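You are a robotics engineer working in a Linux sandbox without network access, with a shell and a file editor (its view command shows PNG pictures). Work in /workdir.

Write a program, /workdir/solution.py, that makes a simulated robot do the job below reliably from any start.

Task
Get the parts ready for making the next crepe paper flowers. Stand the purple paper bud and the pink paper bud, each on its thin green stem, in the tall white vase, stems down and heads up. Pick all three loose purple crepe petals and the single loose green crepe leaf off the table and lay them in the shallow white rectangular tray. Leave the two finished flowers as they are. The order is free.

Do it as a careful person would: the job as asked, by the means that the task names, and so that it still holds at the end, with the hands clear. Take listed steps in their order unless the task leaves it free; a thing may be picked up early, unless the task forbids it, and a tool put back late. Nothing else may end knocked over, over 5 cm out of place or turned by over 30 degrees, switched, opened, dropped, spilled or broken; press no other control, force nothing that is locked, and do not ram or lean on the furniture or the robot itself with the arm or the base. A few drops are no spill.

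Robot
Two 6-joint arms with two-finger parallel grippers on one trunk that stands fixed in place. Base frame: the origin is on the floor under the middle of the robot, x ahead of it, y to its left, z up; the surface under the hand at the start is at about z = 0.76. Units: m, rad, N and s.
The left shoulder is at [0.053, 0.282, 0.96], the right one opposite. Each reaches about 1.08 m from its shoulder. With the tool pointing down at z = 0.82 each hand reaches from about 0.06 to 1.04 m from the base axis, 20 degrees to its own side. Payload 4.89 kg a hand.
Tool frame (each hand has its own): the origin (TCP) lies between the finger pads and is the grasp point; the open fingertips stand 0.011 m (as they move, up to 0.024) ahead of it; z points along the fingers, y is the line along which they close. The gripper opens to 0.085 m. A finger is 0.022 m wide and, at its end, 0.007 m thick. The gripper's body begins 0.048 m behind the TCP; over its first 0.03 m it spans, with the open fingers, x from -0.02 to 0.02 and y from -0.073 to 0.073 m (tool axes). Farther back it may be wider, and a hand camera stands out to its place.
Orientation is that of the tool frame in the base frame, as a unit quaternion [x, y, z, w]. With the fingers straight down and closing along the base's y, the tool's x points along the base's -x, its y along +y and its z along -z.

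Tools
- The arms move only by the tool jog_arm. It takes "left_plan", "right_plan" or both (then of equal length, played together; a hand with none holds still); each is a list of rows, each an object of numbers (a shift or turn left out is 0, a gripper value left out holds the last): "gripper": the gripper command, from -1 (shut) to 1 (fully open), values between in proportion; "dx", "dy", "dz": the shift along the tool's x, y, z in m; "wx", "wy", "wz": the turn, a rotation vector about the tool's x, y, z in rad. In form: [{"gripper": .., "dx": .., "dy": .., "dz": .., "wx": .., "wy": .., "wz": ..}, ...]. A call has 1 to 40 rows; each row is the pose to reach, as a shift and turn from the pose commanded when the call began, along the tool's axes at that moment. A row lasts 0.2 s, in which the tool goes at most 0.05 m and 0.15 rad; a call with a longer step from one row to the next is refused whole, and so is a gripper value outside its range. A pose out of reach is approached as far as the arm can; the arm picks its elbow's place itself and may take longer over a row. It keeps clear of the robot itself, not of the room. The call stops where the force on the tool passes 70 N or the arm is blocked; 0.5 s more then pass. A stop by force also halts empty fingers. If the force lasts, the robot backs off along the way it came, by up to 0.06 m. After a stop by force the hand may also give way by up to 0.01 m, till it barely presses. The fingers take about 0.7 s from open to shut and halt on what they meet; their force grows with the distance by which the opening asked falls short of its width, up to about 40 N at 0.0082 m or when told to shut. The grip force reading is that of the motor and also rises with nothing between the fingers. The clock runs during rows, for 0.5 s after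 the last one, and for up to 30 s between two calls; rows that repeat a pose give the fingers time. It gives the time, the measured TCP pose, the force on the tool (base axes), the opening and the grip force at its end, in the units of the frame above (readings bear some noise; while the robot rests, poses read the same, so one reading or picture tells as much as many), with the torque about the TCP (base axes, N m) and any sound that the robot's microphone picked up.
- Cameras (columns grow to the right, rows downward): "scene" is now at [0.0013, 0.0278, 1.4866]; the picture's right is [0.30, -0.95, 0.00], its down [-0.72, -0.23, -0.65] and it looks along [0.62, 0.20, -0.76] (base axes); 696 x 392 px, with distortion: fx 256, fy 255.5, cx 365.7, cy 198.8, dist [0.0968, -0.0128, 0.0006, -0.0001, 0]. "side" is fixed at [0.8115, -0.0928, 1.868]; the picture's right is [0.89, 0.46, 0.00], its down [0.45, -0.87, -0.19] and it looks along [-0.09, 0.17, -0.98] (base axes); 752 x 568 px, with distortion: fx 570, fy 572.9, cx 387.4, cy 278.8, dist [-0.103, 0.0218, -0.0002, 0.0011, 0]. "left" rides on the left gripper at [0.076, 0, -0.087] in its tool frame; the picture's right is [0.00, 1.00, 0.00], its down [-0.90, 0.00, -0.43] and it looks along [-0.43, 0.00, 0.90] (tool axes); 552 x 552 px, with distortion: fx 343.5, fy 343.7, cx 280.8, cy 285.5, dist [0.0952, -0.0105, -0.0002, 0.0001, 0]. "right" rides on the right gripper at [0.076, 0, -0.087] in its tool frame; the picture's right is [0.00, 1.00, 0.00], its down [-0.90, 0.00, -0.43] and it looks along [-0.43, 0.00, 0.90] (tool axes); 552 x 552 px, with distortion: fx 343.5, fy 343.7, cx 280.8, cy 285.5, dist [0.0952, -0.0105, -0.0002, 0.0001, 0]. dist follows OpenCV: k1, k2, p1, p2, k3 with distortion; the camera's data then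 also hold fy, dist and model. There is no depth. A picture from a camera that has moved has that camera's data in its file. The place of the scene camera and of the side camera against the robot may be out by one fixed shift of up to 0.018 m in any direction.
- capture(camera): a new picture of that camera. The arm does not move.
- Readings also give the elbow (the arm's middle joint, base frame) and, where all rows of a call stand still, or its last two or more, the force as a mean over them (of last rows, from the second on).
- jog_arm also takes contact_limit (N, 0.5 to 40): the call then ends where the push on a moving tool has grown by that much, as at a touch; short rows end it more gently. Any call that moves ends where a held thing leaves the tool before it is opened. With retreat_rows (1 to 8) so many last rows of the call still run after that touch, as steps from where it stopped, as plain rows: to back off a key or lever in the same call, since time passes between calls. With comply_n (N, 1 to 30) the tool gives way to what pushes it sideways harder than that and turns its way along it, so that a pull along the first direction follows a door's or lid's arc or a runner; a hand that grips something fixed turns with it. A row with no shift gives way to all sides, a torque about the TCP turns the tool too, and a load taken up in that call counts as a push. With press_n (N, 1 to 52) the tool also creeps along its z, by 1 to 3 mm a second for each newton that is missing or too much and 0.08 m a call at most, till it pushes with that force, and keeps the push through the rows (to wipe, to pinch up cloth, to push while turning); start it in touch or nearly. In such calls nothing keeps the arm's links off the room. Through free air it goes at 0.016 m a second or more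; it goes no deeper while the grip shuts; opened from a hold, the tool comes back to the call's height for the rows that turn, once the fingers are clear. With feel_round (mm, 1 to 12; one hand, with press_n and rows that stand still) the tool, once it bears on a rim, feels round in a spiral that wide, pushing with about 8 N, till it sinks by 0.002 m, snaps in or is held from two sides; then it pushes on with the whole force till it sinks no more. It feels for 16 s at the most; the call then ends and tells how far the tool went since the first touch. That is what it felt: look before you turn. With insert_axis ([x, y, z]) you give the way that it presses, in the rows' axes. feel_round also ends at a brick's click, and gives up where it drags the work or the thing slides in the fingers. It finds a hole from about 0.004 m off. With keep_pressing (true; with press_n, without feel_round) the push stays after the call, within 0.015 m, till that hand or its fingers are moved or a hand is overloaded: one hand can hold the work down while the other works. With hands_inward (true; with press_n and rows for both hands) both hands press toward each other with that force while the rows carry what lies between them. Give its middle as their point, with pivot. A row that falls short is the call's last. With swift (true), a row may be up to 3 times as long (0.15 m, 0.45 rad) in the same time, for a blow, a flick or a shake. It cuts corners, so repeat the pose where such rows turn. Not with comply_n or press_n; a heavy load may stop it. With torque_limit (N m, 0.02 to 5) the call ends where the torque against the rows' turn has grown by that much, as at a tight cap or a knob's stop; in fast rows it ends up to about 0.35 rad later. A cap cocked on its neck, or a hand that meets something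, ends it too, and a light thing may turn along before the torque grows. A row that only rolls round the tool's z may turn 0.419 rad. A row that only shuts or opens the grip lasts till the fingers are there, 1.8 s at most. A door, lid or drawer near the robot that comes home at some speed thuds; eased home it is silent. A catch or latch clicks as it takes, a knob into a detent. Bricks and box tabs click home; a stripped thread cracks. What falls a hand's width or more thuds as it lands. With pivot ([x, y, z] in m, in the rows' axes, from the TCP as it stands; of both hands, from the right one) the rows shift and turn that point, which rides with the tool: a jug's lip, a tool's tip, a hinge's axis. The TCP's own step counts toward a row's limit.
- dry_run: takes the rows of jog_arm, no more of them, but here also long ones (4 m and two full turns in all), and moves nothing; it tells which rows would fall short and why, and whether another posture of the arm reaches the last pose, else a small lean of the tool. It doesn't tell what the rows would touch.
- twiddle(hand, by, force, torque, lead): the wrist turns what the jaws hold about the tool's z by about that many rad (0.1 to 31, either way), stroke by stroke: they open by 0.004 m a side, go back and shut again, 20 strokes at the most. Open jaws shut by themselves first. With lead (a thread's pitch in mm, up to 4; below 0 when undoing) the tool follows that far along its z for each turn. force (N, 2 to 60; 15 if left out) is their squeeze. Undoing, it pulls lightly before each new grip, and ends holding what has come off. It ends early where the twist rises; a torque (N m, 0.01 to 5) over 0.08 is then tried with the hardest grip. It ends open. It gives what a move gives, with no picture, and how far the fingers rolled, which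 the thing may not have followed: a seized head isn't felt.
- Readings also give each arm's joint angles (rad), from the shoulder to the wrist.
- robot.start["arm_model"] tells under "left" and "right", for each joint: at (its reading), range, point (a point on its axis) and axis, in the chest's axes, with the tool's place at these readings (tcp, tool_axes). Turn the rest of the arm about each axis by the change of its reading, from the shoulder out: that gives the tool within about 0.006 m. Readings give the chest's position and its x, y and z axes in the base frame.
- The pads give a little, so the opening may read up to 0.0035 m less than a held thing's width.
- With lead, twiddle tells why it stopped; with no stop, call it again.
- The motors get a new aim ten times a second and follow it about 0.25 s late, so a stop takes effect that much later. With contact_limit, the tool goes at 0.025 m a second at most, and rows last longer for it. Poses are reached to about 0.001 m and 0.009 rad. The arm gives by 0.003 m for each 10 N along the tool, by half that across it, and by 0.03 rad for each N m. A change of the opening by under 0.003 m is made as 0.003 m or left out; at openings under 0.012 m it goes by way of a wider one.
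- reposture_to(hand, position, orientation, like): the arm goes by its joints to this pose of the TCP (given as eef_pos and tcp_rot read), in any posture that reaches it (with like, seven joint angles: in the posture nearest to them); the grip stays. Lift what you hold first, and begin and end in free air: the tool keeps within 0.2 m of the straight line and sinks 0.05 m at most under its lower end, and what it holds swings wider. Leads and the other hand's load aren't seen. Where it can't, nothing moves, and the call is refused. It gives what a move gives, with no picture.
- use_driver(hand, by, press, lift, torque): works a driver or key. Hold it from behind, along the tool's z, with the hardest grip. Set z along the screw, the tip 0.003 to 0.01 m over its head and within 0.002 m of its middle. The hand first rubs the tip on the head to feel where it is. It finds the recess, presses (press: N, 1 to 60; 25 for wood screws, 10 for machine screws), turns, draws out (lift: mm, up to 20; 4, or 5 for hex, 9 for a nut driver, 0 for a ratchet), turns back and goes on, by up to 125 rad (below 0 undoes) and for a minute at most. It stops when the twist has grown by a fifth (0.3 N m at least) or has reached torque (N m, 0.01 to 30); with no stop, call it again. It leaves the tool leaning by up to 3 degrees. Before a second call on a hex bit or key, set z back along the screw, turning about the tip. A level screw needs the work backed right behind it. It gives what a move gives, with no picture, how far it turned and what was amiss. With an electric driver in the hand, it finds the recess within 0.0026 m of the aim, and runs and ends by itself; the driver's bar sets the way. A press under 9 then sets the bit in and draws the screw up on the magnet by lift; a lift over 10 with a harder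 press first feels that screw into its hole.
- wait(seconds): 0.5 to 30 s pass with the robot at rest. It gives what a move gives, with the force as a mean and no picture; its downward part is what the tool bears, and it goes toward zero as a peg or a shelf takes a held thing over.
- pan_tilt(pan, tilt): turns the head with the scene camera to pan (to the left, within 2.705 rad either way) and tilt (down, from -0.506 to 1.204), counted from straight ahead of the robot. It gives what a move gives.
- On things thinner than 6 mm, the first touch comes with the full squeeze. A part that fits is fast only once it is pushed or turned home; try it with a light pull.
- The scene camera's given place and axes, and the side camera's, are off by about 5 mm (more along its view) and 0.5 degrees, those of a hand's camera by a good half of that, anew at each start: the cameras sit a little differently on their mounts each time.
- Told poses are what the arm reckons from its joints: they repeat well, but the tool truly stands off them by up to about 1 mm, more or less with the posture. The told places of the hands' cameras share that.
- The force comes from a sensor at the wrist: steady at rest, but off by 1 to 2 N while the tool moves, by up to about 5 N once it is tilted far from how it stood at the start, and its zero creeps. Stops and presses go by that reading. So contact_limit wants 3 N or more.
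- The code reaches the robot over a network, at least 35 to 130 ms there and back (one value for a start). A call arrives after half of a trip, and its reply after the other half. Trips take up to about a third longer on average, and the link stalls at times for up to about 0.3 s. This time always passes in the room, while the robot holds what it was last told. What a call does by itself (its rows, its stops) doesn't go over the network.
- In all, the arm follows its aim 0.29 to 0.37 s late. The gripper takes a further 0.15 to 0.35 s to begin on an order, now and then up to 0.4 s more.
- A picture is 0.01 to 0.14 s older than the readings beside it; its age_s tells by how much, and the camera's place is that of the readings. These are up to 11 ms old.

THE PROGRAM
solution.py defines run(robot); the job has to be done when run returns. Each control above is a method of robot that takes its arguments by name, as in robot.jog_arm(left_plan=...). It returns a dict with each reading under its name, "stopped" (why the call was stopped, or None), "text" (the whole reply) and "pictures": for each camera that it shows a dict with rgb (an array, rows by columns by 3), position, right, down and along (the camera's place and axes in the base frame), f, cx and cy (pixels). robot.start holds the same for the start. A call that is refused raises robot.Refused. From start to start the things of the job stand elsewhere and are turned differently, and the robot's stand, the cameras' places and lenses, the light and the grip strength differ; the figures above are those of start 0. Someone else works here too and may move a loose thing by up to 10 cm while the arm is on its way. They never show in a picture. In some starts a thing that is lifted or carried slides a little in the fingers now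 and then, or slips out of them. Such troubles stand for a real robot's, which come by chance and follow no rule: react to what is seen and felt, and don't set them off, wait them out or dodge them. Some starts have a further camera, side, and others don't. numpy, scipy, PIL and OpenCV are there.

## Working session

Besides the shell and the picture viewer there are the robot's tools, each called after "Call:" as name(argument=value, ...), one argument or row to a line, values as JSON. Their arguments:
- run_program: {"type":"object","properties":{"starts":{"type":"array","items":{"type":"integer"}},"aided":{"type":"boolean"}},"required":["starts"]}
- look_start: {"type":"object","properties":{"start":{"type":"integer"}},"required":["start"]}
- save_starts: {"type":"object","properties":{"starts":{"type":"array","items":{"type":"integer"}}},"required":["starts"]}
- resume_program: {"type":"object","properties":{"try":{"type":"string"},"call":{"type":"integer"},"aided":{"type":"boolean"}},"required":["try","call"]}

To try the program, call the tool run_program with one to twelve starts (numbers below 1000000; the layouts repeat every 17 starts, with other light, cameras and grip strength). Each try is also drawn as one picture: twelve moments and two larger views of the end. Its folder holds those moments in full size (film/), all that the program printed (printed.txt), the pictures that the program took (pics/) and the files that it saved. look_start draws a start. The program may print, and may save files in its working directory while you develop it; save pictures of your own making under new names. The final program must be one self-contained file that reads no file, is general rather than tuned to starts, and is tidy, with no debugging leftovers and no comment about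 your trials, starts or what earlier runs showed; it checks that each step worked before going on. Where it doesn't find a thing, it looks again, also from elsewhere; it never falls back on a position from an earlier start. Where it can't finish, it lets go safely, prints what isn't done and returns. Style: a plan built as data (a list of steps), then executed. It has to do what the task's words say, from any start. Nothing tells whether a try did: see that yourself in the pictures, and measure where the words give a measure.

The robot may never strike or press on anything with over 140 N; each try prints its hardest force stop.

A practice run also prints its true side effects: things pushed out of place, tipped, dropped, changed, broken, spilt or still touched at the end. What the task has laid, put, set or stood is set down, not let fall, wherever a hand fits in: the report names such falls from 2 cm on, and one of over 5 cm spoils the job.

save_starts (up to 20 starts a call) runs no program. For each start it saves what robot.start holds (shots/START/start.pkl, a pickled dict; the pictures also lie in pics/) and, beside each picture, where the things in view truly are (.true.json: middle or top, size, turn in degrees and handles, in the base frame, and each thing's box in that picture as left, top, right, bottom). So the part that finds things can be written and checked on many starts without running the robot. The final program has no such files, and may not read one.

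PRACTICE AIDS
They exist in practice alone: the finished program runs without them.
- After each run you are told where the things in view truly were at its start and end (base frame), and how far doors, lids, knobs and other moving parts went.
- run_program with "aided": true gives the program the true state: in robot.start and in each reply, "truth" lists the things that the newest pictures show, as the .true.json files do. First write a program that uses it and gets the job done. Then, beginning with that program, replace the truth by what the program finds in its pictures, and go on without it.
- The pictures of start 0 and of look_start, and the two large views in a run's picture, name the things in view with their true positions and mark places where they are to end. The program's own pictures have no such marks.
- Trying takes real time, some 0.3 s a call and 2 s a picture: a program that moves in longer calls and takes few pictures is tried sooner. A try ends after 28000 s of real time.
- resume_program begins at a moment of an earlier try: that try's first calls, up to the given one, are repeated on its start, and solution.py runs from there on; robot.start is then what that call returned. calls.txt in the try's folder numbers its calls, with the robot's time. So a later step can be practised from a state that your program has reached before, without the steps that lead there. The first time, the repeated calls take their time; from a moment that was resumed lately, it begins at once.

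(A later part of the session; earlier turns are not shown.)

Call:
run_program(
  starts=[172,174,176,177,178,180,181,182,184,185,186],
  aided=true,
)

```text
start 172: the program ran to its end; ended at 432 s after 248 calls; force stops 0; side effects: none; picture: runs/018_start172/film.png
truly, at the start (base frame, m): paper bud middle [0.884, 0.026, 0.767], turned -88.0 degrees; tall vase middle [0.735, -0.237, 0.855], turned -89.0 degrees; paper bud middle [0.925, 0.031, 0.767], turned -91.0 degrees; crepe petal middle [0.837, -0.314, 0.761], its own corners [[0.824, -0.289, 0.762], [0.818, -0.329, 0.762], [0.853, -0.333, 0.762], [0.855, -0.292, 0.762]], 100% lying open; petal tray middle [0.475, -0.082, 0.771], turned -18.0 degrees; crepe petal middle [0.667, -0.068, 0.761], its own corners [[0.641, -0.08, 0.762], [0.681, -0.089, 0.762], [0.687, -0.053, 0.762], [0.646, -0.048, 0.761]], 100% lying open; crepe petal middle [0.763, 0.056, 0.761], its own corners [[0.741, 0.038, 0.762], [0.781, 0.039, 0.762], [0.778, 0.075, 0.762], [0.738, 0.07, 0.761]], 100% lying open; crepe leaf middle [0.6, -0.35, 0.762], its own corners [[0.557, -0.364, 0.76], [0.631, -0.364, 0.76], [0.63, -0.336, 0.766], [0.556, -0.34, 0.766]], 100% lying open
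truly, at the end (base frame, m): paper bud middle [0.74, -0.235, 0.887], turned 33.0 degrees; tall vase middle [0.735, -0.237, 0.855], turned -89.0 degrees; paper bud middle [0.731, -0.239, 0.89], turned 14.0 degrees; crepe petal middle [0.47, -0.087, 0.773], its own corners [[0.48, -0.069, 0.788], [0.469, -0.105, 0.776], [0.454, -0.1, 0.771], [0.464, -0.062, 0.776]], 65% lying open; petal tray middle [0.475, -0.082, 0.771], turned -18.0 degrees; crepe petal middle [0.432, -0.076, 0.775], its own corners [[0.427, -0.101, 0.766], [0.452, -0.068, 0.771], [0.435, -0.055, 0.77], [0.408, -0.084, 0.766]], 80% lying open; crepe petal middle [0.507, -0.087, 0.775], its own corners [[0.51, -0.113, 0.767], [0.523, -0.075, 0.769], [0.501, -0.066, 0.772], [0.485, -0.104, 0.771]], 87% lying open; crepe leaf middle [0.469, -0.078, 0.769], its own corners [[0.432, -0.102, 0.765], [0.502, -0.08, 0.771], [0.495, -0.056, 0.773], [0.425, -0.079, 0.769]], 100% lying open
truly, parts that move: glue gun switch turns from -12 (shut) to 12 (open) degrees: -12 at the start, -12 to -12 on the way, -12 at the end; glue gun trigger turns from 0 (shut) to 18 (open) degrees: -0 at the start, -0 to -0 on the way, -0 at the end; wire stand turns from 0 (shut) to 95 (open) degrees: 0.1 at the start, 0.1 to 0.1 on the way, 0.1 at the end; pliers handle turns from 0 (shut) to 24 (open) degrees: 12 at the start, 12 to 12 on the way, 12 at the end; top right bits cabinet drawer slides from 0 (shut) to 94 (open) mm: 0 at the start, 0 to 0 on the way, 0 at the end
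petal: the petal is not between the fingers
The petals and the leaf lie in the tray, and both buds stand in the vase.

start 174: the program ran to its end; ended at 350 s after 227 calls; force stops 0; side effects: none; picture: runs/018_start174/film.png
truly, at the start (base frame, m): paper bud middle [0.834, 0.126, 0.767], turned -88.0 degrees; tall vase middle [0.676, -0.106, 0.855], turned -166.0 degrees; paper bud middle [0.875, 0.131, 0.767], turned -91.0 degrees; crepe petal middle [0.787, -0.214, 0.761], its own corners [[0.774, -0.189, 0.762], [0.768, -0.229, 0.762], [0.803, -0.233, 0.762], [0.805, -0.192, 0.762]], 100% lying open; petal tray middle [0.467, 0.1, 0.771], turned -82.0 degrees; crepe petal middle [0.617, 0.032, 0.761], its own corners [[0.591, 0.021, 0.762], [0.631, 0.011, 0.762], [0.637, 0.047, 0.762], [0.596, 0.052, 0.761]], 100% lying open; crepe petal middle [0.713, 0.156, 0.761], its own corners [[0.691, 0.138, 0.762], [0.731, 0.14, 0.762], [0.728, 0.175, 0.762], [0.688, 0.17, 0.761]], 100% lying open; crepe leaf middle [0.55, -0.25, 0.762], its own corners [[0.507, -0.264, 0.76], [0.581, -0.263, 0.76], [0.58, -0.236, 0.766], [0.507, -0.24, 0.766]], 100% lying open
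truly, at the end (base frame, m): paper bud middle [0.68, -0.102, 0.887], turned 44.0 degrees; tall vase middle [0.676, -0.106, 0.855], turned -166.0 degrees; paper bud middle [0.677, -0.099, 0.891], turned -24.0 degrees; crepe petal middle [0.439, 0.137, 0.775], its own corners [[0.417, 0.122, 0.773], [0.457, 0.129, 0.765], [0.454, 0.149, 0.765], [0.414, 0.146, 0.774]], 77% lying open; petal tray middle [0.467, 0.1, 0.771], turned -82.0 degrees; crepe petal middle [0.457, 0.103, 0.78], its own corners [[0.443, 0.082, 0.771], [0.479, 0.099, 0.782], [0.471, 0.119, 0.777], [0.434, 0.106, 0.765]], 82% lying open; crepe petal middle [0.465, 0.046, 0.769], its own corners [[0.438, 0.048, 0.766], [0.474, 0.066, 0.771], [0.483, 0.047, 0.782], [0.448, 0.027, 0.779]], 80% lying open; crepe leaf middle [0.458, 0.09, 0.77], its own corners [[0.449, 0.047, 0.774], [0.479, 0.114, 0.778], [0.463, 0.123, 0.769], [0.428, 0.058, 0.764]], 97% lying open
truly, parts that move: glue gun switch turns from -12 (shut) to 12 (open) degrees: -12 at the start, -12 to -12 on the way, -12 at the end; glue gun trigger turns from 0 (shut) to 18 (open) degrees: -0 at the start, -0 to -0 on the way, -0 at the end; wire stand turns from 0 (shut) to 95 (open) degrees: 0.1 at the start, 0.1 to 0.1 on the way, 0.1 at the end; pliers handle turns from 0 (shut) to 24 (open) degrees: 12 at the start, 12 to 12 on the way, 12 at the end; top right bits cabinet drawer slides from 0 (shut) to 94 (open) mm: 0 at the start, 0 to 0 on the way, 0 at the end; second right bits cabinet drawer slides from 0 (shut) to 94 (open) mm: 0 at the start, 0 to 0 on the way, 0 at the end; third right bits cabinet drawer slides from 0 (shut) to 94 (open) mm: 0 at the start, 0 to 0 on the way, 0 at the end
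The petals and the leaf lie in the tray, and both buds stand in the vase.

start 176: the program ran to its end; ended at 483 s after 278 calls; force stops 0; side effects: none; picture: runs/018_start176/film.png
truly, at the start (base frame, m): paper bud middle [0.934, 0.126, 0.767], turned -88.0 degrees; tall vase middle [0.768, -0.057, 0.855], turned 60.0 degrees; paper bud middle [0.975, 0.131, 0.767], turned -91.0 degrees; crepe petal middle [0.887, -0.214, 0.761], its own corners [[0.874, -0.189, 0.762], [0.868, -0.229, 0.762], [0.903, -0.233, 0.762], [0.905, -0.192, 0.762]], 100% lying open; petal tray middle [0.541, -0.017, 0.771], turned -16.0 degrees; crepe petal middle [0.717, 0.032, 0.761], its own corners [[0.691, 0.021, 0.762], [0.731, 0.011, 0.762], [0.737, 0.047, 0.762], [0.696, 0.052, 0.761]], 100% lying open; crepe petal middle [0.813, 0.156, 0.761], its own corners [[0.791, 0.138, 0.762], [0.831, 0.14, 0.762], [0.828, 0.175, 0.762], [0.788, 0.17, 0.761]], 100% lying open; crepe leaf middle [0.65, -0.25, 0.762], its own corners [[0.607, -0.264, 0.76], [0.681, -0.263, 0.76], [0.68, -0.236, 0.766], [0.607, -0.24, 0.766]], 100% lying open
truly, at the end (base frame, m): paper bud middle [0.778, -0.046, 0.89], turned 85.0 degrees; tall vase middle [0.768, -0.057, 0.855], turned 60.0 degrees; paper bud middle [0.776, -0.061, 0.888], turned 31.0 degrees; crepe petal middle [0.523, -0.036, 0.776], its own corners [[0.545, -0.024, 0.766], [0.505, -0.024, 0.775], [0.504, -0.045, 0.774], [0.544, -0.049, 0.765]], 80% lying open; petal tray middle [0.541, -0.017, 0.771], turned -16.0 degrees; crepe petal middle [0.502, -0.015, 0.775], its own corners [[0.51, -0.04, 0.765], [0.519, -0.001, 0.771], [0.493, 0.006, 0.775], [0.482, -0.033, 0.767]], 95% lying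 open; crepe petal middle [0.585, -0.044, 0.772], its own corners [[0.604, -0.063, 0.768], [0.593, -0.024, 0.766], [0.567, -0.031, 0.767], [0.577, -0.07, 0.767]], 96% lying open; crepe leaf middle [0.535, 0.012, 0.773], its own corners [[0.492, 0.006, 0.774], [0.565, -0.002, 0.769], [0.566, 0.013, 0.776], [0.496, 0.029, 0.784]], 96% lying open
truly, parts that move: glue gun switch turns from -12 (shut) to 12 (open) degrees: -12 at the start, -12 to -12 on the way, -12 at the end; glue gun trigger turns from 0 (shut) to 18 (open) degrees: -0 at the start, -0 to -0 on the way, -0 at the end; wire stand turns from 0 (shut) to 95 (open) degrees: 0.1 at the start, 0.1 to 0.1 on the way, 0.1 at the end; pliers handle turns from 0 (shut) to 24 (open) degrees: 12 at the start, 12 to 12 on the way, 12 at the end; second right bits cabinet drawer slides from 0 (shut) to 94 (open) mm: 0 at the start, 0 to 0 on the way, 0 at the end
The petals and the leaf lie in the tray, and both buds stand in the vase.

start 177: the program ran to its end; ended at 452 s after 260 calls; force stops 0; side effects: none; picture: runs/018_start177/film.png
truly, at the start (base frame, m): paper bud middle [0.934, 0.126, 0.767], turned -88.0 degrees; tall vase middle [0.791, -0.155, 0.855], turned 172.0 degrees; paper bud middle [0.975, 0.131, 0.767], turned -91.0 degrees; crepe petal middle [0.887, -0.214, 0.761], its own corners [[0.874, -0.189, 0.762], [0.868, -0.229, 0.762], [0.903, -0.233, 0.762], [0.905, -0.192, 0.762]], 100% lying open; petal tray middle [0.558, 0.065, 0.771], turned 111.0 degrees; crepe petal middle [0.717, 0.032, 0.761], its own corners [[0.691, 0.021, 0.762], [0.731, 0.011, 0.762], [0.737, 0.047, 0.762], [0.696, 0.052, 0.761]], 100% lying open; crepe petal middle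 [0.813, 0.156, 0.761], its own corners [[0.791, 0.138, 0.762], [0.831, 0.14, 0.762], [0.828, 0.175, 0.762], [0.788, 0.17, 0.761]], 100% lying open; crepe leaf middle [0.65, -0.25, 0.762], its own corners [[0.607, -0.264, 0.76], [0.681, -0.263, 0.76], [0.68, -0.236, 0.766], [0.607, -0.24, 0.766]], 100% lying open
truly, at the end (base frame, m): paper bud middle [0.794, -0.147, 0.888], turned 74.0 degrees; tall vase middle [0.792, -0.155, 0.855], turned 173.0 degrees; paper bud middle [0.798, -0.158, 0.887], turned 14.0 degrees; crepe petal middle [0.887, -0.214, 0.761], its own corners [[0.874, -0.189, 0.762], [0.868, -0.229, 0.762], [0.903, -0.233, 0.762], [0.905, -0.192, 0.762]], 100% lying open; petal tray middle [0.558, 0.065, 0.771], turned 111.0 degrees; crepe petal middle [0.565, 0.019, 0.771], its own corners [[0.55, -0.004, 0.767], [0.586, 0.015, 0.766], [0.575, 0.039, 0.767], [0.538, 0.022, 0.766]], 97% lying open; crepe petal middle [0.533, 0.105, 0.772], its own corners [[0.512, 0.088, 0.767], [0.552, 0.094, 0.768], [0.55, 0.12, 0.768], [0.509, 0.117, 0.766]], 94% lying open; crepe leaf middle [0.554, 0.072, 0.769], its own corners [[0.51, 0.08, 0.77], [0.577, 0.05, 0.776], [0.587, 0.069, 0.771], [0.521, 0.101, 0.764]], 100% lying open; glue gun switch middle [0.823, -0.472, 0.797], turned to -12.0 degrees (shut -12.0, open 12.0); magenta paper flower middle [1.056, -0.324, 0.793], turned -90.0 degrees; pink paper flower middle [1.075, -0.261, 0.792], turned -90.0 degrees; glue gun middle [0.863, -0.488, 0.821], turned -90.0 degrees; glue gun trigger middle [0.88, -0.488, 0.795], turned to -0.0 degrees (shut 0.0, open 18.0); wire stand middle [0.933, -0.488, 0.766], turned to 0.1 degrees (shut 0.0, open 95.0)
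truly, parts that move: glue gun switch turns from -12 (shut) to 12 (open) degrees: -12 at the start, -12 to -12 on the way, -12 at the end; glue gun trigger turns from 0 (shut) to 18 (open) degrees: -0 at the start, -0 to -0 on the way, -0 at the end; wire stand turns from 0 (shut) to 95 (open) degrees: 0.1 at the start, 0.1 to 0.1 on the way, 0.1 at the end; pliers handle turns from 0 (shut) to 24 (open) degrees: 12 at the start, 12 to 12 on the way, 12 at the end; second right bits cabinet drawer slides from 0 (shut) to 94 (open) mm: 0 at the start, 0 to 0 on the way, 0 at the end; bottom right bits cabinet drawer slides from 0 (shut) to 94 (open) mm: 0 at the start, 0 to 0 on the way, 0 at the end; third right bits cabinet drawer slides from 0 (shut) to 94 (open) mm: 0 at the start, 0 to 0 on the way, 0 at the end
petal: there is no room to take the piece or to slide it clear
petal: there is no room to take the piece or to slide it clear
petal: there is no room to take the piece or to slide it clear
petal: there is no room to take the piece or to slide it clear
petal: there is no room to take the piece or to slide it clear
petal: there is no room to take the piece or to slide it clear
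ABORT

start 178: the program ran to its end; ended at 371 s after 216 calls; force stops 0; side effects: none; picture: runs/018_start178/film.png
truly, at the start (base frame, m): paper bud middle [0.834, 0.126, 0.767], turned -88.0 degrees; tall vase middle [0.673, -0.144, 0.855], turned -45.0 degrees; paper bud middle [0.875, 0.131, 0.767], turned -91.0 degrees; crepe petal middle [0.787, -0.214, 0.761], its own corners [[0.774, -0.189, 0.762], [0.768, -0.229, 0.762], [0.803, -0.233, 0.762], [0.805, -0.192, 0.762]], 100% lying open; petal tray middle [0.555, 0.212, 0.771], turned 25.0 degrees; crepe petal middle [0.617, 0.032, 0.761], its own corners [[0.591, 0.02, 0.762], [0.631, 0.011, 0.762], [0.637, 0.047, 0.762], [0.596, 0.052, 0.761]], 100% lying open; crepe petal middle [0.713, 0.156, 0.761], its own corners [[0.691, 0.138, 0.762], [0.732, 0.139, 0.762], [0.728, 0.175, 0.762], [0.688, 0.17, 0.761]], 100% lying open; crepe leaf middle [0.55, -0.25, 0.762], its own corners [[0.507, -0.264, 0.76], [0.581, -0.264, 0.76], [0.58, -0.236, 0.766], [0.506, -0.24, 0.766]], 100% lying open
truly, at the end (base frame, m): paper bud middle [0.681, -0.135, 0.888], turned 107.0 degrees; tall vase middle [0.673, -0.144, 0.855], turned -45.0 degrees; paper bud middle [0.682, -0.144, 0.891], turned 72.0 degrees; crepe petal middle [0.592, 0.232, 0.776], its own corners [[0.572, 0.251, 0.776], [0.585, 0.213, 0.768], [0.605, 0.22, 0.765], [0.598, 0.259, 0.774]], 85% lying open; petal tray middle [0.555, 0.212, 0.771], turned 25.0 degrees; crepe petal middle [0.557, 0.213, 0.779], its own corners [[0.538, 0.231, 0.783], [0.552, 0.197, 0.765], [0.57, 0.203, 0.765], [0.562, 0.239, 0.782]], 73% lying open; crepe petal middle [0.517, 0.198, 0.779], its own corners [[0.503, 0.219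, 0.77], [0.512, 0.18, 0.769], [0.531, 0.182, 0.776], [0.528, 0.222, 0.778]], 79% lying open; crepe leaf middle [0.547, 0.209, 0.77], its own corners [[0.536, 0.167, 0.764], [0.572, 0.231, 0.77], [0.554, 0.241, 0.777], [0.516, 0.178, 0.771]], 100% lying open
truly, parts that move: glue gun switch turns from -12 (shut) to 12 (open) degrees: -12 at the start, -12 to -12 on the way, -12 at the end; glue gun trigger turns from 0 (shut) to 18 (open) degrees: -0 at the start, -0 to -0 on the way, -0 at the end; wire stand turns from 0 (shut) to 95 (open) degrees: 0.1 at the start, 0.1 to 0.1 on the way, 0.1 at the end; pliers handle turns from 0 (shut) to 24 (open) degrees: 12 at the start, 12 to 12 on the way, 12 at the end; top right bits cabinet drawer slides from 0 (shut) to 94 (open) mm: 0 at the start, 0 to 0 on the way, 0 at the end; second right bits cabinet drawer slides from 0 (shut) to 94 (open) mm: 0 at the start, 0 to 0 on the way, 0 at the end; third right bits cabinet drawer slides from 0 (shut) to 94 (open) mm: 0 at the start, 0 to 0 on the way, 0 at the end
The petals and the leaf lie in the tray, and both buds stand in the vase.

start 180: the program ran to its end; ended at 347 s after 214 calls; force stops 0; side effects: none; picture: runs/018_start180/film.png
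truly, at the start (base frame, m): paper bud middle [0.834, 0.126, 0.767], turned -88.0 degrees; tall vase middle [0.726, -0.331, 0.855], turned -104.0 degrees; paper bud middle [0.875, 0.131, 0.767], turned -91.0 degrees; crepe petal middle [0.787, -0.214, 0.761], its own corners [[0.774, -0.189, 0.762], [0.768, -0.229, 0.762], [0.803, -0.233, 0.762], [0.805, -0.192, 0.762]], 100% lying open; petal tray middle [0.482, -0.087, 0.771], turned 77.0 degrees; crepe petal middle [0.617, 0.032, 0.761], its own corners [[0.591, 0.02, 0.762], [0.631, 0.011, 0.762], [0.637, 0.047, 0.762], [0.596, 0.052, 0.761]], 100% lying open; crepe petal middle [0.713, 0.156, 0.761], its own corners [[0.691, 0.138, 0.762], [0.732, 0.139, 0.762], [0.728, 0.175, 0.762], [0.688, 0.17, 0.761]], 100% lying open; crepe leaf middle [0.55, -0.25, 0.762], its own corners [[0.507, -0.264, 0.76], [0.581, -0.264, 0.76], [0.58, -0.236, 0.766], [0.506, -0.24, 0.766]], 100% lying open
truly, at the end (base frame, m): paper bud middle [0.739, -0.319, 0.891], turned 74.0 degrees; tall vase middle [0.727, -0.331, 0.855], turned -102.0 degrees; paper bud middle [0.739, -0.331, 0.889], turned -20.0 degrees; crepe petal middle [0.482, -0.047, 0.774], its own corners [[0.456, -0.052, 0.767], [0.495, -0.064, 0.768], [0.503, -0.043, 0.768], [0.466, -0.026, 0.768]], 89% lying open; petal tray middle [0.482, -0.087, 0.771], turned 77.0 degrees; crepe petal middle [0.475, -0.092, 0.779], its own corners [[0.451, -0.102, 0.772], [0.491, -0.104, 0.769], [0.494, -0.079, 0.778], [0.454, -0.075, 0.779]], 89% lying open; crepe petal middle [0.47, -0.136, 0.772], its own corners [[0.451, -0.155, 0.767], [0.49, -0.144, 0.767], [0.485, -0.119, 0.768], [0.445, -0.126, 0.767]], 97% lying open; crepe leaf middle [0.474, -0.093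, 0.769], its own corners [[0.449, -0.129, 0.764], [0.505, -0.081, 0.771], [0.492, -0.067, 0.777], [0.434, -0.111, 0.772]], 98% lying open
truly, parts that move: glue gun switch turns from -12 (shut) to 12 (open) degrees: -12 at the start, -12 to -12 on the way, -12 at the end; glue gun trigger turns from 0 (shut) to 18 (open) degrees: -0 at the start, -0 to -0 on the way, -0 at the end; wire stand turns from 0 (shut) to 95 (open) degrees: 0.1 at the start, 0.1 to 0.1 on the way, 0.1 at the end; pliers handle turns from 0 (shut) to 24 (open) degrees: 12 at the start, 12 to 12 on the way, 12 at the end; top right bits cabinet drawer slides from 0 (shut) to 94 (open) mm: 0 at the start, 0 to 0 on the way, 0 at the end; second right bits cabinet drawer slides from 0 (shut) to 94 (open) mm: 0 at the start, 0 to 0 on the way, 0 at the end; third right bits cabinet drawer slides from 0 (shut) to 94 (open) mm: 0 at the start, 0 to 0 on the way, 0 at the end; bottom right bits cabinet drawer slides from 0 (shut) to 94 (open) mm: 0 at the start, 0 to 0 on the way, 0 at the end
The petals and the leaf lie in the tray, and both buds stand in the vase.

start 181: the program ran to its end; ended at 395 s after 226 calls; force stops 0; side effects: none; picture: runs/018_start181/film.png
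truly, at the start (base frame, m): paper bud middle [0.884, 0.026, 0.767], turned -88.0 degrees; tall vase middle [0.698, -0.195, 0.855], turned -32.0 degrees; paper bud middle [0.925, 0.031, 0.767], turned -91.0 degrees; crepe petal middle [0.837, -0.314, 0.761], its own corners [[0.824, -0.289, 0.762], [0.818, -0.329, 0.762], [0.853, -0.333, 0.762], [0.855, -0.292, 0.762]], 100% lying open; petal tray middle [0.502, 0.059, 0.771], turned 3.0 degrees; crepe petal middle [0.667, -0.068, 0.761], its own corners [[0.641, -0.079, 0.762], [0.681, -0.089, 0.762], [0.687, -0.053, 0.762], [0.646, -0.048, 0.761]], 100% lying open; crepe petal middle [0.763, 0.056, 0.761], its own corners [[0.741, 0.038, 0.762], [0.781, 0.04, 0.762], [0.778, 0.075, 0.762], [0.738, 0.07, 0.761]], 100% lying open; crepe leaf middle [0.6, -0.35, 0.762], its own corners [[0.557, -0.364, 0.76], [0.631, -0.363, 0.76], [0.63, -0.336, 0.766], [0.557, -0.34, 0.766]], 100% lying open
truly, at the end (base frame, m): paper bud middle [0.707, -0.187, 0.889], turned 78.0 degrees; tall vase middle [0.698, -0.195, 0.855], turned -32.0 degrees; paper bud middle [0.708, -0.2, 0.888], turned 32.0 degrees; crepe petal middle [0.534, 0.065, 0.774], its own corners [[0.518, 0.086, 0.77], [0.527, 0.047, 0.766], [0.547, 0.05, 0.766], [0.544, 0.09, 0.771]], 80% lying open; petal tray middle [0.502, 0.059, 0.771], turned 3.0 degrees; crepe petal middle [0.507, 0.059, 0.78], its own corners [[0.521, 0.041, 0.765], [0.512, 0.079, 0.775], [0.49, 0.073, 0.784], [0.495, 0.034, 0.774]], 83% lying open; crepe petal middle [0.461, 0.065, 0.775], its own corners [[0.443, 0.085, 0.772], [0.453, 0.047, 0.765], [0.475, 0.049, 0.767], [0.47, 0.09, 0.772]], 84% lying open; crepe leaf middle [0.482, 0.059, 0.77], its own corners [[0.462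, 0.02, 0.772], [0.508, 0.076, 0.777], [0.494, 0.09, 0.77], [0.444, 0.036, 0.764]], 100% lying open
truly, parts that move: glue gun switch turns from -12 (shut) to 12 (open) degrees: -12 at the start, -12 to -12 on the way, -12 at the end; glue gun trigger turns from 0 (shut) to 18 (open) degrees: -0 at the start, -0 to -0 on the way, -0 at the end; wire stand turns from 0 (shut) to 95 (open) degrees: 0.1 at the start, 0.1 to 0.1 on the way, 0.1 at the end; pliers handle turns from 0 (shut) to 24 (open) degrees: 12 at the start, 12 to 12 on the way, 12 at the end; top right bits cabinet drawer slides from 0 (shut) to 94 (open) mm: 0 at the start, 0 to 0 on the way, 0 at the end; second right bits cabinet drawer slides from 0 (shut) to 94 (open) mm: 0 at the start, 0 to 0 on the way, 0 at the end; bottom right bits cabinet drawer slides from 0 (shut) to 94 (open) mm: 0 at the start, 0 to 0 on the way, 0 at the end
The petals and the leaf lie in the tray, and both buds stand in the vase.

start 182: the program ran to its end; ended at 622 s after 360 calls; force stops 0; side effects: petal is still touched; picture: runs/018_start182/film.png
truly, at the start (base frame, m): paper bud middle [0.884, 0.076, 0.767], turned -88.0 degrees; tall vase middle [0.68, -0.151, 0.855], turned 149.0 degrees; paper bud middle [0.925, 0.081, 0.767], turned -91.0 degrees; crepe petal middle [0.837, -0.264, 0.761], its own corners [[0.824, -0.239, 0.762], [0.818, -0.279, 0.762], [0.853, -0.283, 0.762], [0.855, -0.242, 0.762]], 100% lying open; petal tray middle [0.427, 0.141, 0.771], turned 22.0 degrees; crepe petal middle [0.667, -0.018, 0.761], its own corners [[0.641, -0.03, 0.762], [0.681, -0.039, 0.762], [0.687, -0.003, 0.762], [0.646, 0.002, 0.761]], 100% lying open; crepe petal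 middle [0.763, 0.106, 0.761], its own corners [[0.741, 0.088, 0.762], [0.781, 0.089, 0.762], [0.778, 0.125, 0.762], [0.738, 0.12, 0.761]], 100% lying open; crepe leaf middle [0.6, -0.3, 0.762], its own corners [[0.557, -0.314, 0.76], [0.631, -0.314, 0.76], [0.63, -0.286, 0.766], [0.556, -0.29, 0.766]], 100% lying open
truly, at the end (base frame, m): paper bud middle [0.68, -0.144, 0.888], turned 89.0 degrees; tall vase middle [0.68, -0.151, 0.855], turned 149.0 degrees; paper bud middle [0.686, -0.15, 0.891], turned 104.0 degrees; crepe petal middle [0.463, 0.159, 0.779], its own corners [[0.444, 0.177, 0.783], [0.456, 0.14, 0.772], [0.474, 0.146, 0.765], [0.467, 0.185, 0.775]], 77% lying open; petal tray middle [0.427, 0.14, 0.771], turned 22.0 degrees; crepe petal middle [0.636, -0.047, 0.771], its own corners [[0.623, -0.059, 0.788], [0.648, -0.043, 0.766], [0.647, -0.035, 0.762], [0.612, -0.053, 0.763]], 45% lying open; crepe petal middle [0.393, 0.128, 0.774], its own corners [[0.373, 0.146, 0.769], [0.388, 0.108, 0.767], [0.408, 0.114, 0.768], [0.398, 0.154, 0.768]], 85% lying open; crepe leaf middle [0.419, 0.139, 0.769], its own corners [[0.4, 0.098, 0.769], [0.448, 0.155, 0.774], [0.429, 0.171, 0.767], [0.382, 0.114, 0.765]], 100% lying open; ball tool middle [0.975, 0.078, 0.765], turned -86.0 degrees; pink paper flower middle [1.025, -0.311, 0.792], turned -90.0 degrees; florist wire middle [0.76, 0.353, 0.761]; magenta paper flower middle [1.006, -0.374, 0.793], turned -90.0 degrees; crumpled paper scrap middle [1.067, -0.132, 0.772], turned 10.0 degrees; florist wire middle [0.76, 0.374, 0.761]; scrap dish middle [1.085, -0.14, 0.78], turned -90.0 degrees; florist wire middle [0.76, 0.395, 0.761]
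truly, parts that move: glue gun switch turns from -12 (shut) to 12 (open) degrees: -12 at the start, -12 to -12 on the way, -12 at the end; glue gun trigger turns from 0 (shut) to 18 (open) degrees: -0 at the start, -0 to -0 on the way, -0 at the end; wire stand turns from 0 (shut) to 95 (open) degrees: 0.1 at the start, 0.1 to 0.1 on the way, 0.1 at the end; pliers handle turns from 0 (shut) to 24 (open) degrees: 12 at the start, 12 to 12 on the way, 12 at the end; top right bits cabinet drawer slides from 0 (shut) to 94 (open) mm: 0 at the start, 0 to 0 on the way, 0 at the end; second right bits cabinet drawer slides from 0 (shut) to 94 (open) mm: 0 at the start, 0 to 0 on the way, 0 at the end
petal: the right hand did not get to its place (stopped in row 5 (right hand): the force on the tool changed by as much as was asked; the commanded pose now lies on the row's line, as far along as the tool got)
petal: the right hand did not get to its place (stopped in row 3 (right hand): the force on the tool changed by as much as was asked; the commanded pose now lies on the row's line, as far along as the tool got)
petal: the left hand did not get to its place (stopped in row 2 (left hand): the force on the tool changed by as much as was asked; the commanded pose now lies on the row's line, as far along as the tool got)
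petal: the right hand did not get to its place (stopped in row 3 (right hand): the force on the tool changed by as much as was asked; the commanded pose now lies on the row's line, as far along as the tool got)
petal: the right hand did not get to its place (stopped in row 4 (right hand): the force on the tool changed by as much as was asked; the commanded pose now lies on the row's line, as far along as the tool got)
petal: the right hand did not get to its place (stopped in row 5 (right hand): the force on the tool changed by as much as was asked; the commanded pose now lies on the row's line, as far along as the tool got)
ABORT

start 184: the program ran to its end; ended at 424 s after 247 calls; force stops 0; side effects: none; picture: runs/018_start184/film.png
truly, at the start (base frame, m): paper bud middle [0.884, 0.076, 0.767], turned -88.0 degrees; tall vase middle [0.775, 0.021, 0.855], turned 171.0 degrees; paper bud middle [0.925, 0.081, 0.767], turned -91.0 degrees; crepe petal middle [0.837, -0.264, 0.761], its own corners [[0.824, -0.239, 0.762], [0.818, -0.279, 0.762], [0.853, -0.283, 0.762], [0.855, -0.242, 0.762]], 100% lying open; petal tray middle [0.521, -0.122, 0.771], turned -64.0 degrees; crepe petal middle [0.667, -0.018, 0.761], its own corners [[0.641, -0.029, 0.762], [0.681, -0.039, 0.762], [0.687, -0.003, 0.762], [0.646, 0.002, 0.761]], 100% lying open; crepe petal middle [0.763, 0.106, 0.761], its own corners [[0.741, 0.088, 0.762], [0.781, 0.09, 0.762], [0.778, 0.125, 0.762], [0.738, 0.12, 0.761]], 100% lying open; crepe leaf middle [0.6, -0.3, 0.762], its own corners [[0.557, -0.314, 0.76], [0.631, -0.313, 0.76], [0.63, -0.286, 0.766], [0.557, -0.29, 0.766]], 100% lying open
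truly, at the end (base frame, m): paper bud middle [0.78, 0.025, 0.887], turned 52.0 degrees; tall vase middle [0.775, 0.021, 0.855], turned 171.0 degrees; paper bud middle [0.776, 0.026, 0.891], turned -8.0 degrees; crepe petal middle [0.512, -0.12, 0.775], its own corners [[0.496, -0.14, 0.767], [0.533, -0.125, 0.773], [0.526, -0.104, 0.772], [0.487, -0.115, 0.766]], 85% lying open; petal tray middle [0.521, -0.122, 0.771], turned -63.0 degrees; crepe petal middle [0.498, -0.088, 0.773], its own corners [[0.48, -0.107, 0.765], [0.519, -0.095, 0.77], [0.512, -0.071, 0.771], [0.472, -0.079, 0.766]], 93% lying open; crepe petal middle [0.522, -0.161, 0.777], its own corners [[0.503, -0.176, 0.765], [0.542, -0.17, 0.775], [0.54, -0.148, 0.776], [0.5, -0.149, 0.767]], 81% lying open; crepe leaf middle [0.522, -0.125, 0.769], its own corners [[0.492, -0.092, 0.764], [0.523, -0.159, 0.77], [0.546, -0.149, 0.774], [0.514, -0.082, 0.77]], 100% lying open
truly, parts that move: glue gun switch turns from -12 (shut) to 12 (open) degrees: -12 at the start, -12 to -12 on the way, -12 at the end; glue gun trigger turns from 0 (shut) to 18 (open) degrees: -0 at the start, -0 to -0 on the way, -0 at the end; wire stand turns from 0 (shut) to 95 (open) degrees: 0.1 at the start, 0.1 to 0.1 on the way, 0.1 at the end; pliers handle turns from 0 (shut) to 24 (open) degrees: 12 at the start, 12 to 12 on the way, 12 at the end; second third bits cabinet drawer slides from 0 (shut) to 94 (open) mm: 0 at the start, 0 to 0 on the way, 0 at the end; top third bits cabinet drawer slides from 0 (shut) to 94 (open) mm: 0 at the start, 0 to 0 on the way, 0 at the end; top right bits cabinet drawer slides from 0 (shut) to 94 (open) mm: 0 at the start, 0 to 0 on the way, 0 at the end; second right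 bits cabinet drawer slides from 0 (shut) to 94 (open) mm: 0 at the start, 0 to 0 on the way, 0 at the end
The petals and the leaf lie in the tray, and both buds stand in the vase.

start 185: the program ran to its end; ended at 438 s after 257 calls; force stops 0; side effects: none; picture: runs/018_start185/film.png
truly, at the start (base frame, m): paper bud middle [0.884, 0.026, 0.767], turned -88.0 degrees; tall vase middle [0.801, -0.055, 0.855], turned -179.0 degrees; paper bud middle [0.925, 0.031, 0.767], turned -91.0 degrees; crepe petal middle [0.837, -0.314, 0.761], its own corners [[0.824, -0.289, 0.762], [0.818, -0.329, 0.762], [0.853, -0.333, 0.762], [0.855, -0.292, 0.762]], 100% lying open; petal tray middle [0.546, 0.106, 0.771], turned -167.0 degrees; crepe petal middle [0.667, -0.068, 0.761], its own corners [[0.641, -0.08, 0.762], [0.681, -0.089, 0.762], [0.687, -0.053, 0.762], [0.646, -0.048, 0.761]], 100% lying open; crepe petal middle [0.763, 0.056, 0.761], its own corners [[0.741, 0.038, 0.762], [0.781, 0.039, 0.762], [0.778, 0.075, 0.762], [0.738, 0.07, 0.761]], 100% lying open; crepe leaf middle [0.6, -0.35, 0.762], its own corners [[0.557, -0.364, 0.76], [0.631, -0.364, 0.76], [0.63, -0.336, 0.766], [0.556, -0.34, 0.766]], 100% lying open
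truly, at the end (base frame, m): paper bud middle [0.81, -0.048, 0.89], turned 44.0 degrees; tall vase middle [0.801, -0.055, 0.855], turned -179.0 degrees; paper bud middle [0.807, -0.056, 0.887], turned -5.0 degrees; crepe petal middle [0.585, 0.121, 0.779], its own corners [[0.571, 0.144, 0.784], [0.571, 0.104, 0.774], [0.593, 0.105, 0.766], [0.596, 0.145, 0.774]], 80% lying open; petal tray middle [0.546, 0.106, 0.771], turned -167.0 degrees; crepe petal middle [0.54, 0.115, 0.778], its own corners [[0.522, 0.133, 0.767], [0.534, 0.095, 0.774], [0.556, 0.1, 0.776], [0.548, 0.139, 0.768]], 84% lying open; crepe petal middle [0.508, 0.104, 0.773], its own corners [[0.49, 0.124, 0.768], [0.501, 0.085, 0.767], [0.525, 0.09, 0.768], [0.517, 0.13, 0.768]], 91% lying open; crepe leaf middle [0.538, 0.104, 0.769], its own corners [[0.516, 0.066, 0.77], [0.568, 0.118, 0.775], [0.552, 0.135, 0.768], [0.499, 0.084, 0.764]], 100% lying open
truly, parts that move: glue gun switch turns from -12 (shut) to 12 (open) degrees: -12 at the start, -12 to -12 on the way, -12 at the end; glue gun trigger turns from 0 (shut) to 18 (open) degrees: -0 at the start, -0 to -0 on the way, -0 at the end; wire stand turns from 0 (shut) to 95 (open) degrees: 0.1 at the start, 0.1 to 0.1 on the way, 0.1 at the end; pliers handle turns from 0 (shut) to 24 (open) degrees: 12 at the start, 12 to 12 on the way, 12 at the end; second third bits cabinet drawer slides from 0 (shut) to 94 (open) mm: 0 at the start, 0 to 0 on the way, 0 at the end; top right bits cabinet drawer slides from 0 (shut) to 94 (open) mm: 0 at the start, 0 to 0 on the way, 0 at the end; top third bits cabinet drawer slides from 0 (shut) to 94 (open) mm: 0 at the start, 0 to 0 on the way, 0 at the end; second right bits cabinet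 drawer slides from 0 (shut) to 94 (open) mm: 0 at the start, 0 to 0 on the way, 0 at the end
The petals and the leaf lie in the tray, and both buds stand in the vase.

start 186: the program ran to its end; ended at 405 s after 221 calls; force stops 0; side effects: none; picture: runs/018_start186/film.png
truly, at the start (base frame, m): paper bud middle [0.884, 0.026, 0.767], turned -88.0 degrees; tall vase middle [0.678, -0.233, 0.855], turned -157.0 degrees; paper bud middle [0.925, 0.031, 0.767], turned -91.0 degrees; crepe petal middle [0.837, -0.314, 0.761], its own corners [[0.824, -0.289, 0.762], [0.818, -0.329, 0.762], [0.853, -0.333, 0.762], [0.855, -0.292, 0.762]], 100% lying open; petal tray middle [0.418, 0.096, 0.771], turned -62.0 degrees; crepe petal middle [0.667, -0.068, 0.761], its own corners [[0.641, -0.08, 0.762], [0.681, -0.089, 0.762], [0.687, -0.053, 0.762], [0.646, -0.048, 0.761]], 100% lying open; crepe petal middle [0.763, 0.056, 0.761], its own corners [[0.741, 0.038, 0.762], [0.781, 0.039, 0.762], [0.778, 0.075, 0.762], [0.738, 0.07, 0.761]], 100% lying open; crepe leaf middle [0.6, -0.35, 0.762], its own corners [[0.557, -0.364, 0.76], [0.631, -0.364, 0.76], [0.63, -0.336, 0.766], [0.556, -0.34, 0.766]], 100% lying open
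truly, at the end (base frame, m): paper bud middle [0.689, -0.224, 0.89], turned 76.0 degrees; tall vase middle [0.678, -0.233, 0.855], turned -157.0 degrees; paper bud middle [0.684, -0.236, 0.887], turned 17.0 degrees; crepe petal middle [0.419, 0.09, 0.78], its own corners [[0.438, 0.107, 0.786], [0.403, 0.098, 0.768], [0.408, 0.078, 0.766], [0.444, 0.083, 0.783]], 75% lying open; petal tray middle [0.418, 0.096, 0.771], turned -62.0 degrees; crepe petal middle [0.398, 0.132, 0.774], its own corners [[0.379, 0.114, 0.769], [0.418, 0.126, 0.767], [0.412, 0.147, 0.767], [0.373, 0.139, 0.769]], 85% lying open; crepe petal middle [0.431, 0.065, 0.774], its own corners [[0.418, 0.042, 0.769], [0.452, 0.064, 0.767], [0.44, 0.084, 0.768], [0.404, 0.066, 0.77]], 88% lying open; crepe leaf middle [0.422, 0.092, 0.767], its own corners [[0.378, 0.099, 0.768], [0.446, 0.069, 0.764], [0.455, 0.095, 0.772], [0.384, 0.115, 0.776]], 100% lying open
truly, parts that move: glue gun switch turns from -12 (shut) to 12 (open) degrees: -12 at the start, -12 to -12 on the way, -12 at the end; glue gun trigger turns from 0 (shut) to 18 (open) degrees: -0 at the start, -0 to -0 on the way, -0 at the end; wire stand turns from 0 (shut) to 95 (open) degrees: 0.1 at the start, 0.1 to 0.1 on the way, 0.1 at the end; pliers handle turns from 0 (shut) to 24 (open) degrees: 12 at the start, 12 to 12 on the way, 12 at the end; top right bits cabinet drawer slides from 0 (shut) to 94 (open) mm: 0 at the start, 0 to 0 on the way, 0 at the end
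The petals and the leaf lie in the tray, and both buds stand in the vase.
```

```bash
cd /workdir; grep -v truth runs/018_start182/log.txt | grep -n "FAILED" | head; grep -v truth runs/018_start182/log.txt | awk '/lay_in_tray/{n++} n>=3' | cut -c1-230 | head -120
```

```text
197:!! FAILED Failed("the right hand did not get to its place (stopped in row 5 (right hand): the force on the tool changed by as much as was asked; the commanded pose now lies on the row's line, as far along as the tool got)")
309:!! FAILED Failed("the right hand did not get to its place (stopped in row 3 (right hand): the force on the tool changed by as much as was asked; the commanded pose now lies on the row's line, as far along as the tool got)")
350:!! FAILED Failed("the left hand did not get to its place (stopped in row 2 (left hand): the force on the tool changed by as much as was asked; the commanded pose now lies on the row's line, as far along as the tool got)")
391:!! FAILED Failed("the right hand did not get to its place (stopped in row 3 (right hand): the force on the tool changed by as much as was asked; the commanded pose now lies on the row's line, as far along as the tool got)")
432:!! FAILED Failed("the right hand did not get to its place (stopped in row 4 (right hand): the force on the tool changed by as much as was asked; the commanded pose now lies on the row's line, as far along as the tool got)")
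713:!! FAILED Failed("the right hand did not get to its place (stopped in row 5 (right hand): the force on the tool changed by as much as was asked; the commanded pose now lies on the row's line, as far along as the tool got)")
>> attempt [., [lay_in_tray, petal]]
>> lay_in_tray [., petal]
>> next_loose [., petal]
  = next_loose Piece([0.7615 0.1041],-175deg,88x46) (0.0s)
   #53 right 16 rows  t 96.0 [0.4218, -0.5003, 1.2185] gap 0.085 F [-0.3, -0.5, 0.3] 
>> take_piece [., left, petal, Piece([0.7615 0.1041],-175deg,88x46)]
>> look_closer [., left, petal, Piece([0.7615 0.1041],-175deg,88x46)]
   #54 left 13 rows  t 99.6 [0.757, 0.0437, 1.0799] gap 0.085 F [0.0, 0.4, 0.8] 
   #55 left 1 rows  t 100.6 [0.7571, 0.0436, 1.0432] gap 0.085 F [-0.1, 0.0, 0.4] 
   #56 capture left
  = find_vase [ 0.677 -0.154  0.76 ] (0.1s)
  = look_closer [Piece([0.7618 0.1044],-175deg,88x46), .] (0.2s)
   #57 left 14 rows  t 104.5 [0.8072, 0.108, 0.8876] gap 0.0355 F [-0.1, -0.2, 0.2] 
   #58 capture left
>> land [., left, Pose([0.8076 0.1085 0.783 ],x[-1.   -0.09  0.  ],z[-0. -0. -1.])]
   #59 left 4 rows  t 106.3 [0.8075, 0.1083, 0.7993] gap 0.0355 F [-0.5, -0.3, 0.3] 
   #60 left 6 rows {'contact_limit': 3} t 108.2 [0.8075, 0.1081, 0.7831] gap 0.0355 F [-0.3, 0.2, 1.7] stopped in row 6 (left hand): the force on the tool changed by as much as was asked; the commanded pose now lies on the row's l
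>> pinch [., left, petal]
   #61 left 2 rows {'press_n': 4} t 110.6 [0.8078, 0.1088, 0.7843] gap 0.0016 F [0.0, -0.3, 3.0] 
   #62 left 5 rows {'contact_limit': 10} t 112.4 [0.8074, 0.109, 0.8004] gap 0.0016 F [-0.2, -0.3, -0.2] 
>> lift [., left]
   #63 left 6 rows  t 114.5 [0.8075, 0.1084, 0.9062] gap 0.0016 F [0.1, 0.3, -0.1] 
>> check_piece [., left]
   #64 capture left
  = find_held_piece -0.046303311428939564 (0.0s)
>> lay_piece [., left, petal]
  = plan_laying Pose([0.4104 0.0872 0.792 ],x[-0.34  0.94  0.  ],z[ 0.  0. -1.]) (0.0s)
   #65 left 11 rows  t 117.7 [0.5607, 0.0885, 0.8803] gap 0.0012 F [-0.2, -0.2, 0.1] 
   #66 left 2 rows  t 118.9 [0.5598, 0.0869, 0.8298] gap 0.0016 F [-0.5, -0.4, -0.2] 
>> check_piece [., left]
   #67 capture left
  = find_held_piece 0.3057816510046953 (0.0s)
   #68 left 6 rows  t 121.1 [0.4103, 0.0873, 0.8305] gap 0.0016 F [-0.3, -0.2, 0.3] 
   #69 capture left
  = find_held_piece 0.309121325702617 (0.0s)
  = find_tray Tray(middle=array([0.428, 0.14 , 0.76 ]), yaw=np.float64(0.4112388980384689)) (0.1s)
  = plan_laying Pose([0.4146 0.0889 0.792 ],x[-0.66  0.75  0.  ],z[ 0.  0. -1.]) (0.0s)
   #70 left 2 rows  t 122.7 [0.4101, 0.0871, 0.8799] gap 0.0016 F [-0.3, -0.2, -0.1] 
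   #71 left 5 rows  t 124.5 [0.2851, 0.0141, 0.88] gap 0.0016 F [-0.2, -0.2, -0.3] 
   #72 left 2 rows  t 125.7 [0.2842, 0.0139, 0.8297] gap 0.0016 F [0.3, -0.4, 0.3] 
>> check_piece [., left]
   #73 capture left
  = find_held_piece 0.2790677019812781 (0.0s)
   #74 left 7 rows  t 128.1 [0.4148, 0.0894, 0.8298] gap 0.0016 F [-0.4, 0.2, 0.0] 
   #75 capture left
  = find_held_piece 0.2658133157263376 (0.0s)
  = find_tray Tray(middle=array([0.427, 0.139, 0.76 ]), yaw=np.float64(0.40415926535897934)) (0.1s)
  = plan_laying Pose([0.413  0.0878 0.792 ],x[-0.63  0.78  0.  ],z[ 0.  0. -1.]) (0.0s)
>> set_down [., left, Pose([0.413  0.0878 0.792 ],x[-0.63  0.78  0.  ],z[ 0.  0. -1.]), 0.02]
   #76 left 1 rows  t 129.4 [0.4121, 0.0874, 0.8128] gap 0.0016 F [-0.4, 0.5, -0.2] 
   #77 left 5 rows {'contact_limit': 3} t 131.2 [0.4141, 0.0879, 0.7921] gap 0.0016 F [-0.1, 0.1, 0.5] 
>> let_go [., left, 0.02]
   #78 left 1 rows  t 132.6 [0.4141, 0.0879, 0.7921] gap 0.0203 F [0.0, 0.4, 0.4] 
>> lift [., left]
   #79 left 6 rows  t 134.6 [0.4128, 0.0885, 0.8967] gap 0.0203 F [-0.9, 0.2, 0.3] 
>> check_tray [., left, petal]
>> look_at_tray [., left]
   #80 left 5 rows  t 136.5 [0.4803, 0.0858, 1.1035] gap 0.085 F [-0.6, -0.2, -0.1] 
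   #81 capture left
  = find_tray Tray(middle=array([0.427, 0.139, 0.76 ]), yaw=np.float64(0.3841592653589793)) (0.1s)
  = find_vase [ 0.683 -0.153  0.76 ] (0.1s)
  = look_at_tray . (0.3s)
  covered {'leaf': np.float32(0.82), 'petal': np.float32(0.66)}
  = attempt True (1.5s)
>> attempt [., [lay_in_tray, petal]]
>> lay_in_tray [., petal]
>> next_loose [., petal]
  = next_loose Piece([ 0.6656 -0.0205],170deg,88x46) (0.0s)
   #82 left 10 rows  t 139.7 [0.4196, 0.4996, 1.2211] gap 0.085 F [-0.1, -0.3, -0.2] 
>> take_piece [., right, petal, Piece([ 0.6656 -0.0205],170deg,88x46)]
>> look_closer [., right, petal, Piece([ 0.6656 -0.0205],170deg,88x46)]
   #83 right 14 rows  t 143.5 [0.7147, 0.0129, 1.0443] gap 0.085 F [0.3, 0.4, 0.3] 
   #84 capture right
  = find_vase [ 0.681 -0.151  0.76 ] (0.1s)
  = look_closer [Piece([ 0.6672 -0.0196],170deg,87x45), .] (0.2s)
   #85 right 6 rows  t 145.8 [0.7978, 0.0566, 0.8879] gap 0.0355 F [0.8, -0.3, -0.4] 
   #86 right 3 rows  t 147.2 [0.7126, -0.028, 0.8879] gap 0.0355 F [0.4, 0.0, -0.5] 
   #87 capture right
>> land [., right, Pose([ 0.7124 -0.0276  0.783 ],x[-0.98  0.17  0.  ],z[-0. -0. -1.])]
   #88 right 4 rows  t 149.0 [0.7129, -0.0278, 0.7989] gap 0.0355 F [0.0, -1.2, 0.0] 
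   #89 right 6 rows {'contact_limit': 3} t 150.9 [0.7129, -0.027, 0.7833] gap 0.0359 F [0.5, -0.8, 1.4] stopped in row 6 (right hand): the force on the tool changed by as much as was asked; the commanded pose now lies on the row's
>> pinch [., right, petal]
   #90 right 2 rows {'press_n': 4} t 157.3 [0.7125, -0.0273, 0.7845] gap 0.0016 F [-0.9, -1.7, 4.8] 
   #91 right 5 rows {'contact_limit': 10} t 158.8 [0.7125, -0.0271, 0.7902] gap 0.0 F [0.7, -0.1, 4.2] stopped in row 5 (right hand): the force on the tool changed by as much as was asked; the commanded pose now lies on the row's 
!! FAILED Failed("the right hand did not get to its place (stopped in row 5 (right hand): the force on the tool changed by as much as was asked; the commanded pose now lies on the row's line, as far along as the tool got)")
>> get_clear [.]
>> draw_back [., left]
>> draw_back [., right]
   #92 right 1 rows  t 160.7 [0.7127, -0.0272, 0.7902] gap 0.0129 F [-0.1, 0.1, 0.1] 
>> lift [., right]
   #93 right 6 rows  t 162.7 [0.712, -0.0274, 0.8917] gap 0.0129 F [0.3, -0.4, 0.0] 
>> put_back [., left]
>> put_back [., right]
   #94 right 3 rows  t 164.3 [0.7124, -0.0274, 1.0007] gap 0.0129 F [0.6, -0.4, -0.1] 
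   #95 right 14 rows  t 167.9 [0.4204, -0.4992, 1.2216] gap 0.0129 F [0.0, -0.8, -0.2] 
>> lay_in_tray [., petal]
>> next_loose [., petal]
>> survey [., petal]
   #96 left 8 rows  t 171.3 [0.5536, 0.1735, 1.2113] gap 0.085 F [-1.0, -0.2, 0.5] 
   #97 capture left
   #98 right 6 rows  t 173.6 [0.5584, -0.2836, 1.2119] gap 0.0846 F [0.0, -0.5, 0.1] 
   #99 capture right
   #100 left 5 rows  t 175.6 [0.7456, 0.1345, 1.2032] gap 0.085 F [0.3, -0.6, -0.2] 
   #101 capture left
   #102 right 6 rows  t 177.8 [0.8004, -0.2924, 1.2127] gap 0.0846 F [-0.4, -0.7, 0.5] 
   #103 capture right
  = find_vase [ 0.68  -0.154  0.76 ] (0.4s)
  = find_tray Tray(middle=array([0.428, 0.137, 0.76 ]), yaw=np.float64(0.3841592653589793)) (0.7s)
  = next_loose Piece([ 0.8376 -0.2655],84deg,87x45) (2.3s)
   #104 left 11 rows  t 182.9 [0.421, 0.4999, 1.2212] gap 0.085 F [0.1, -0.2, 0.4] 
>> take_piece [., right, petal, Piece([ 0.8376 -0.2655],84deg,87x45)]
>> look_closer [., right, petal, Piece([ 0.8376 -0.2655],84deg,87x45)]
   #105 right 17 rows  t 187.2 [0.8119, -0.3201, 1.043] gap 0.0846 F [0.5, -0.6, 1.2] 
   #106 capture right
  = find_vase [ 0.681 -0.153  0.76 ] (0.1s)
  = look_closer [Piece([ 0.838 -0.265],84deg,87x45), .] (0.2s)
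  = plan_slide [Pose([ 0.8282 -0.2639  0.7839],x[-0.99  0.11  0.  ],z[-0.  0. -1.]), [-0.06  0.    0.  ]] (0.2s)
   #107 right 15 rows  t 191.5 [0.8896, -0.2623, 0.8899] gap 0.0137 F [0.3, 0.0, 0.2] 
   #108 right 2 rows  t 192.7 [0.8275, -0.2643, 0.8882] gap 0.0137 F [0.0, -0.5, 0.0] 
   #109 capture right
```

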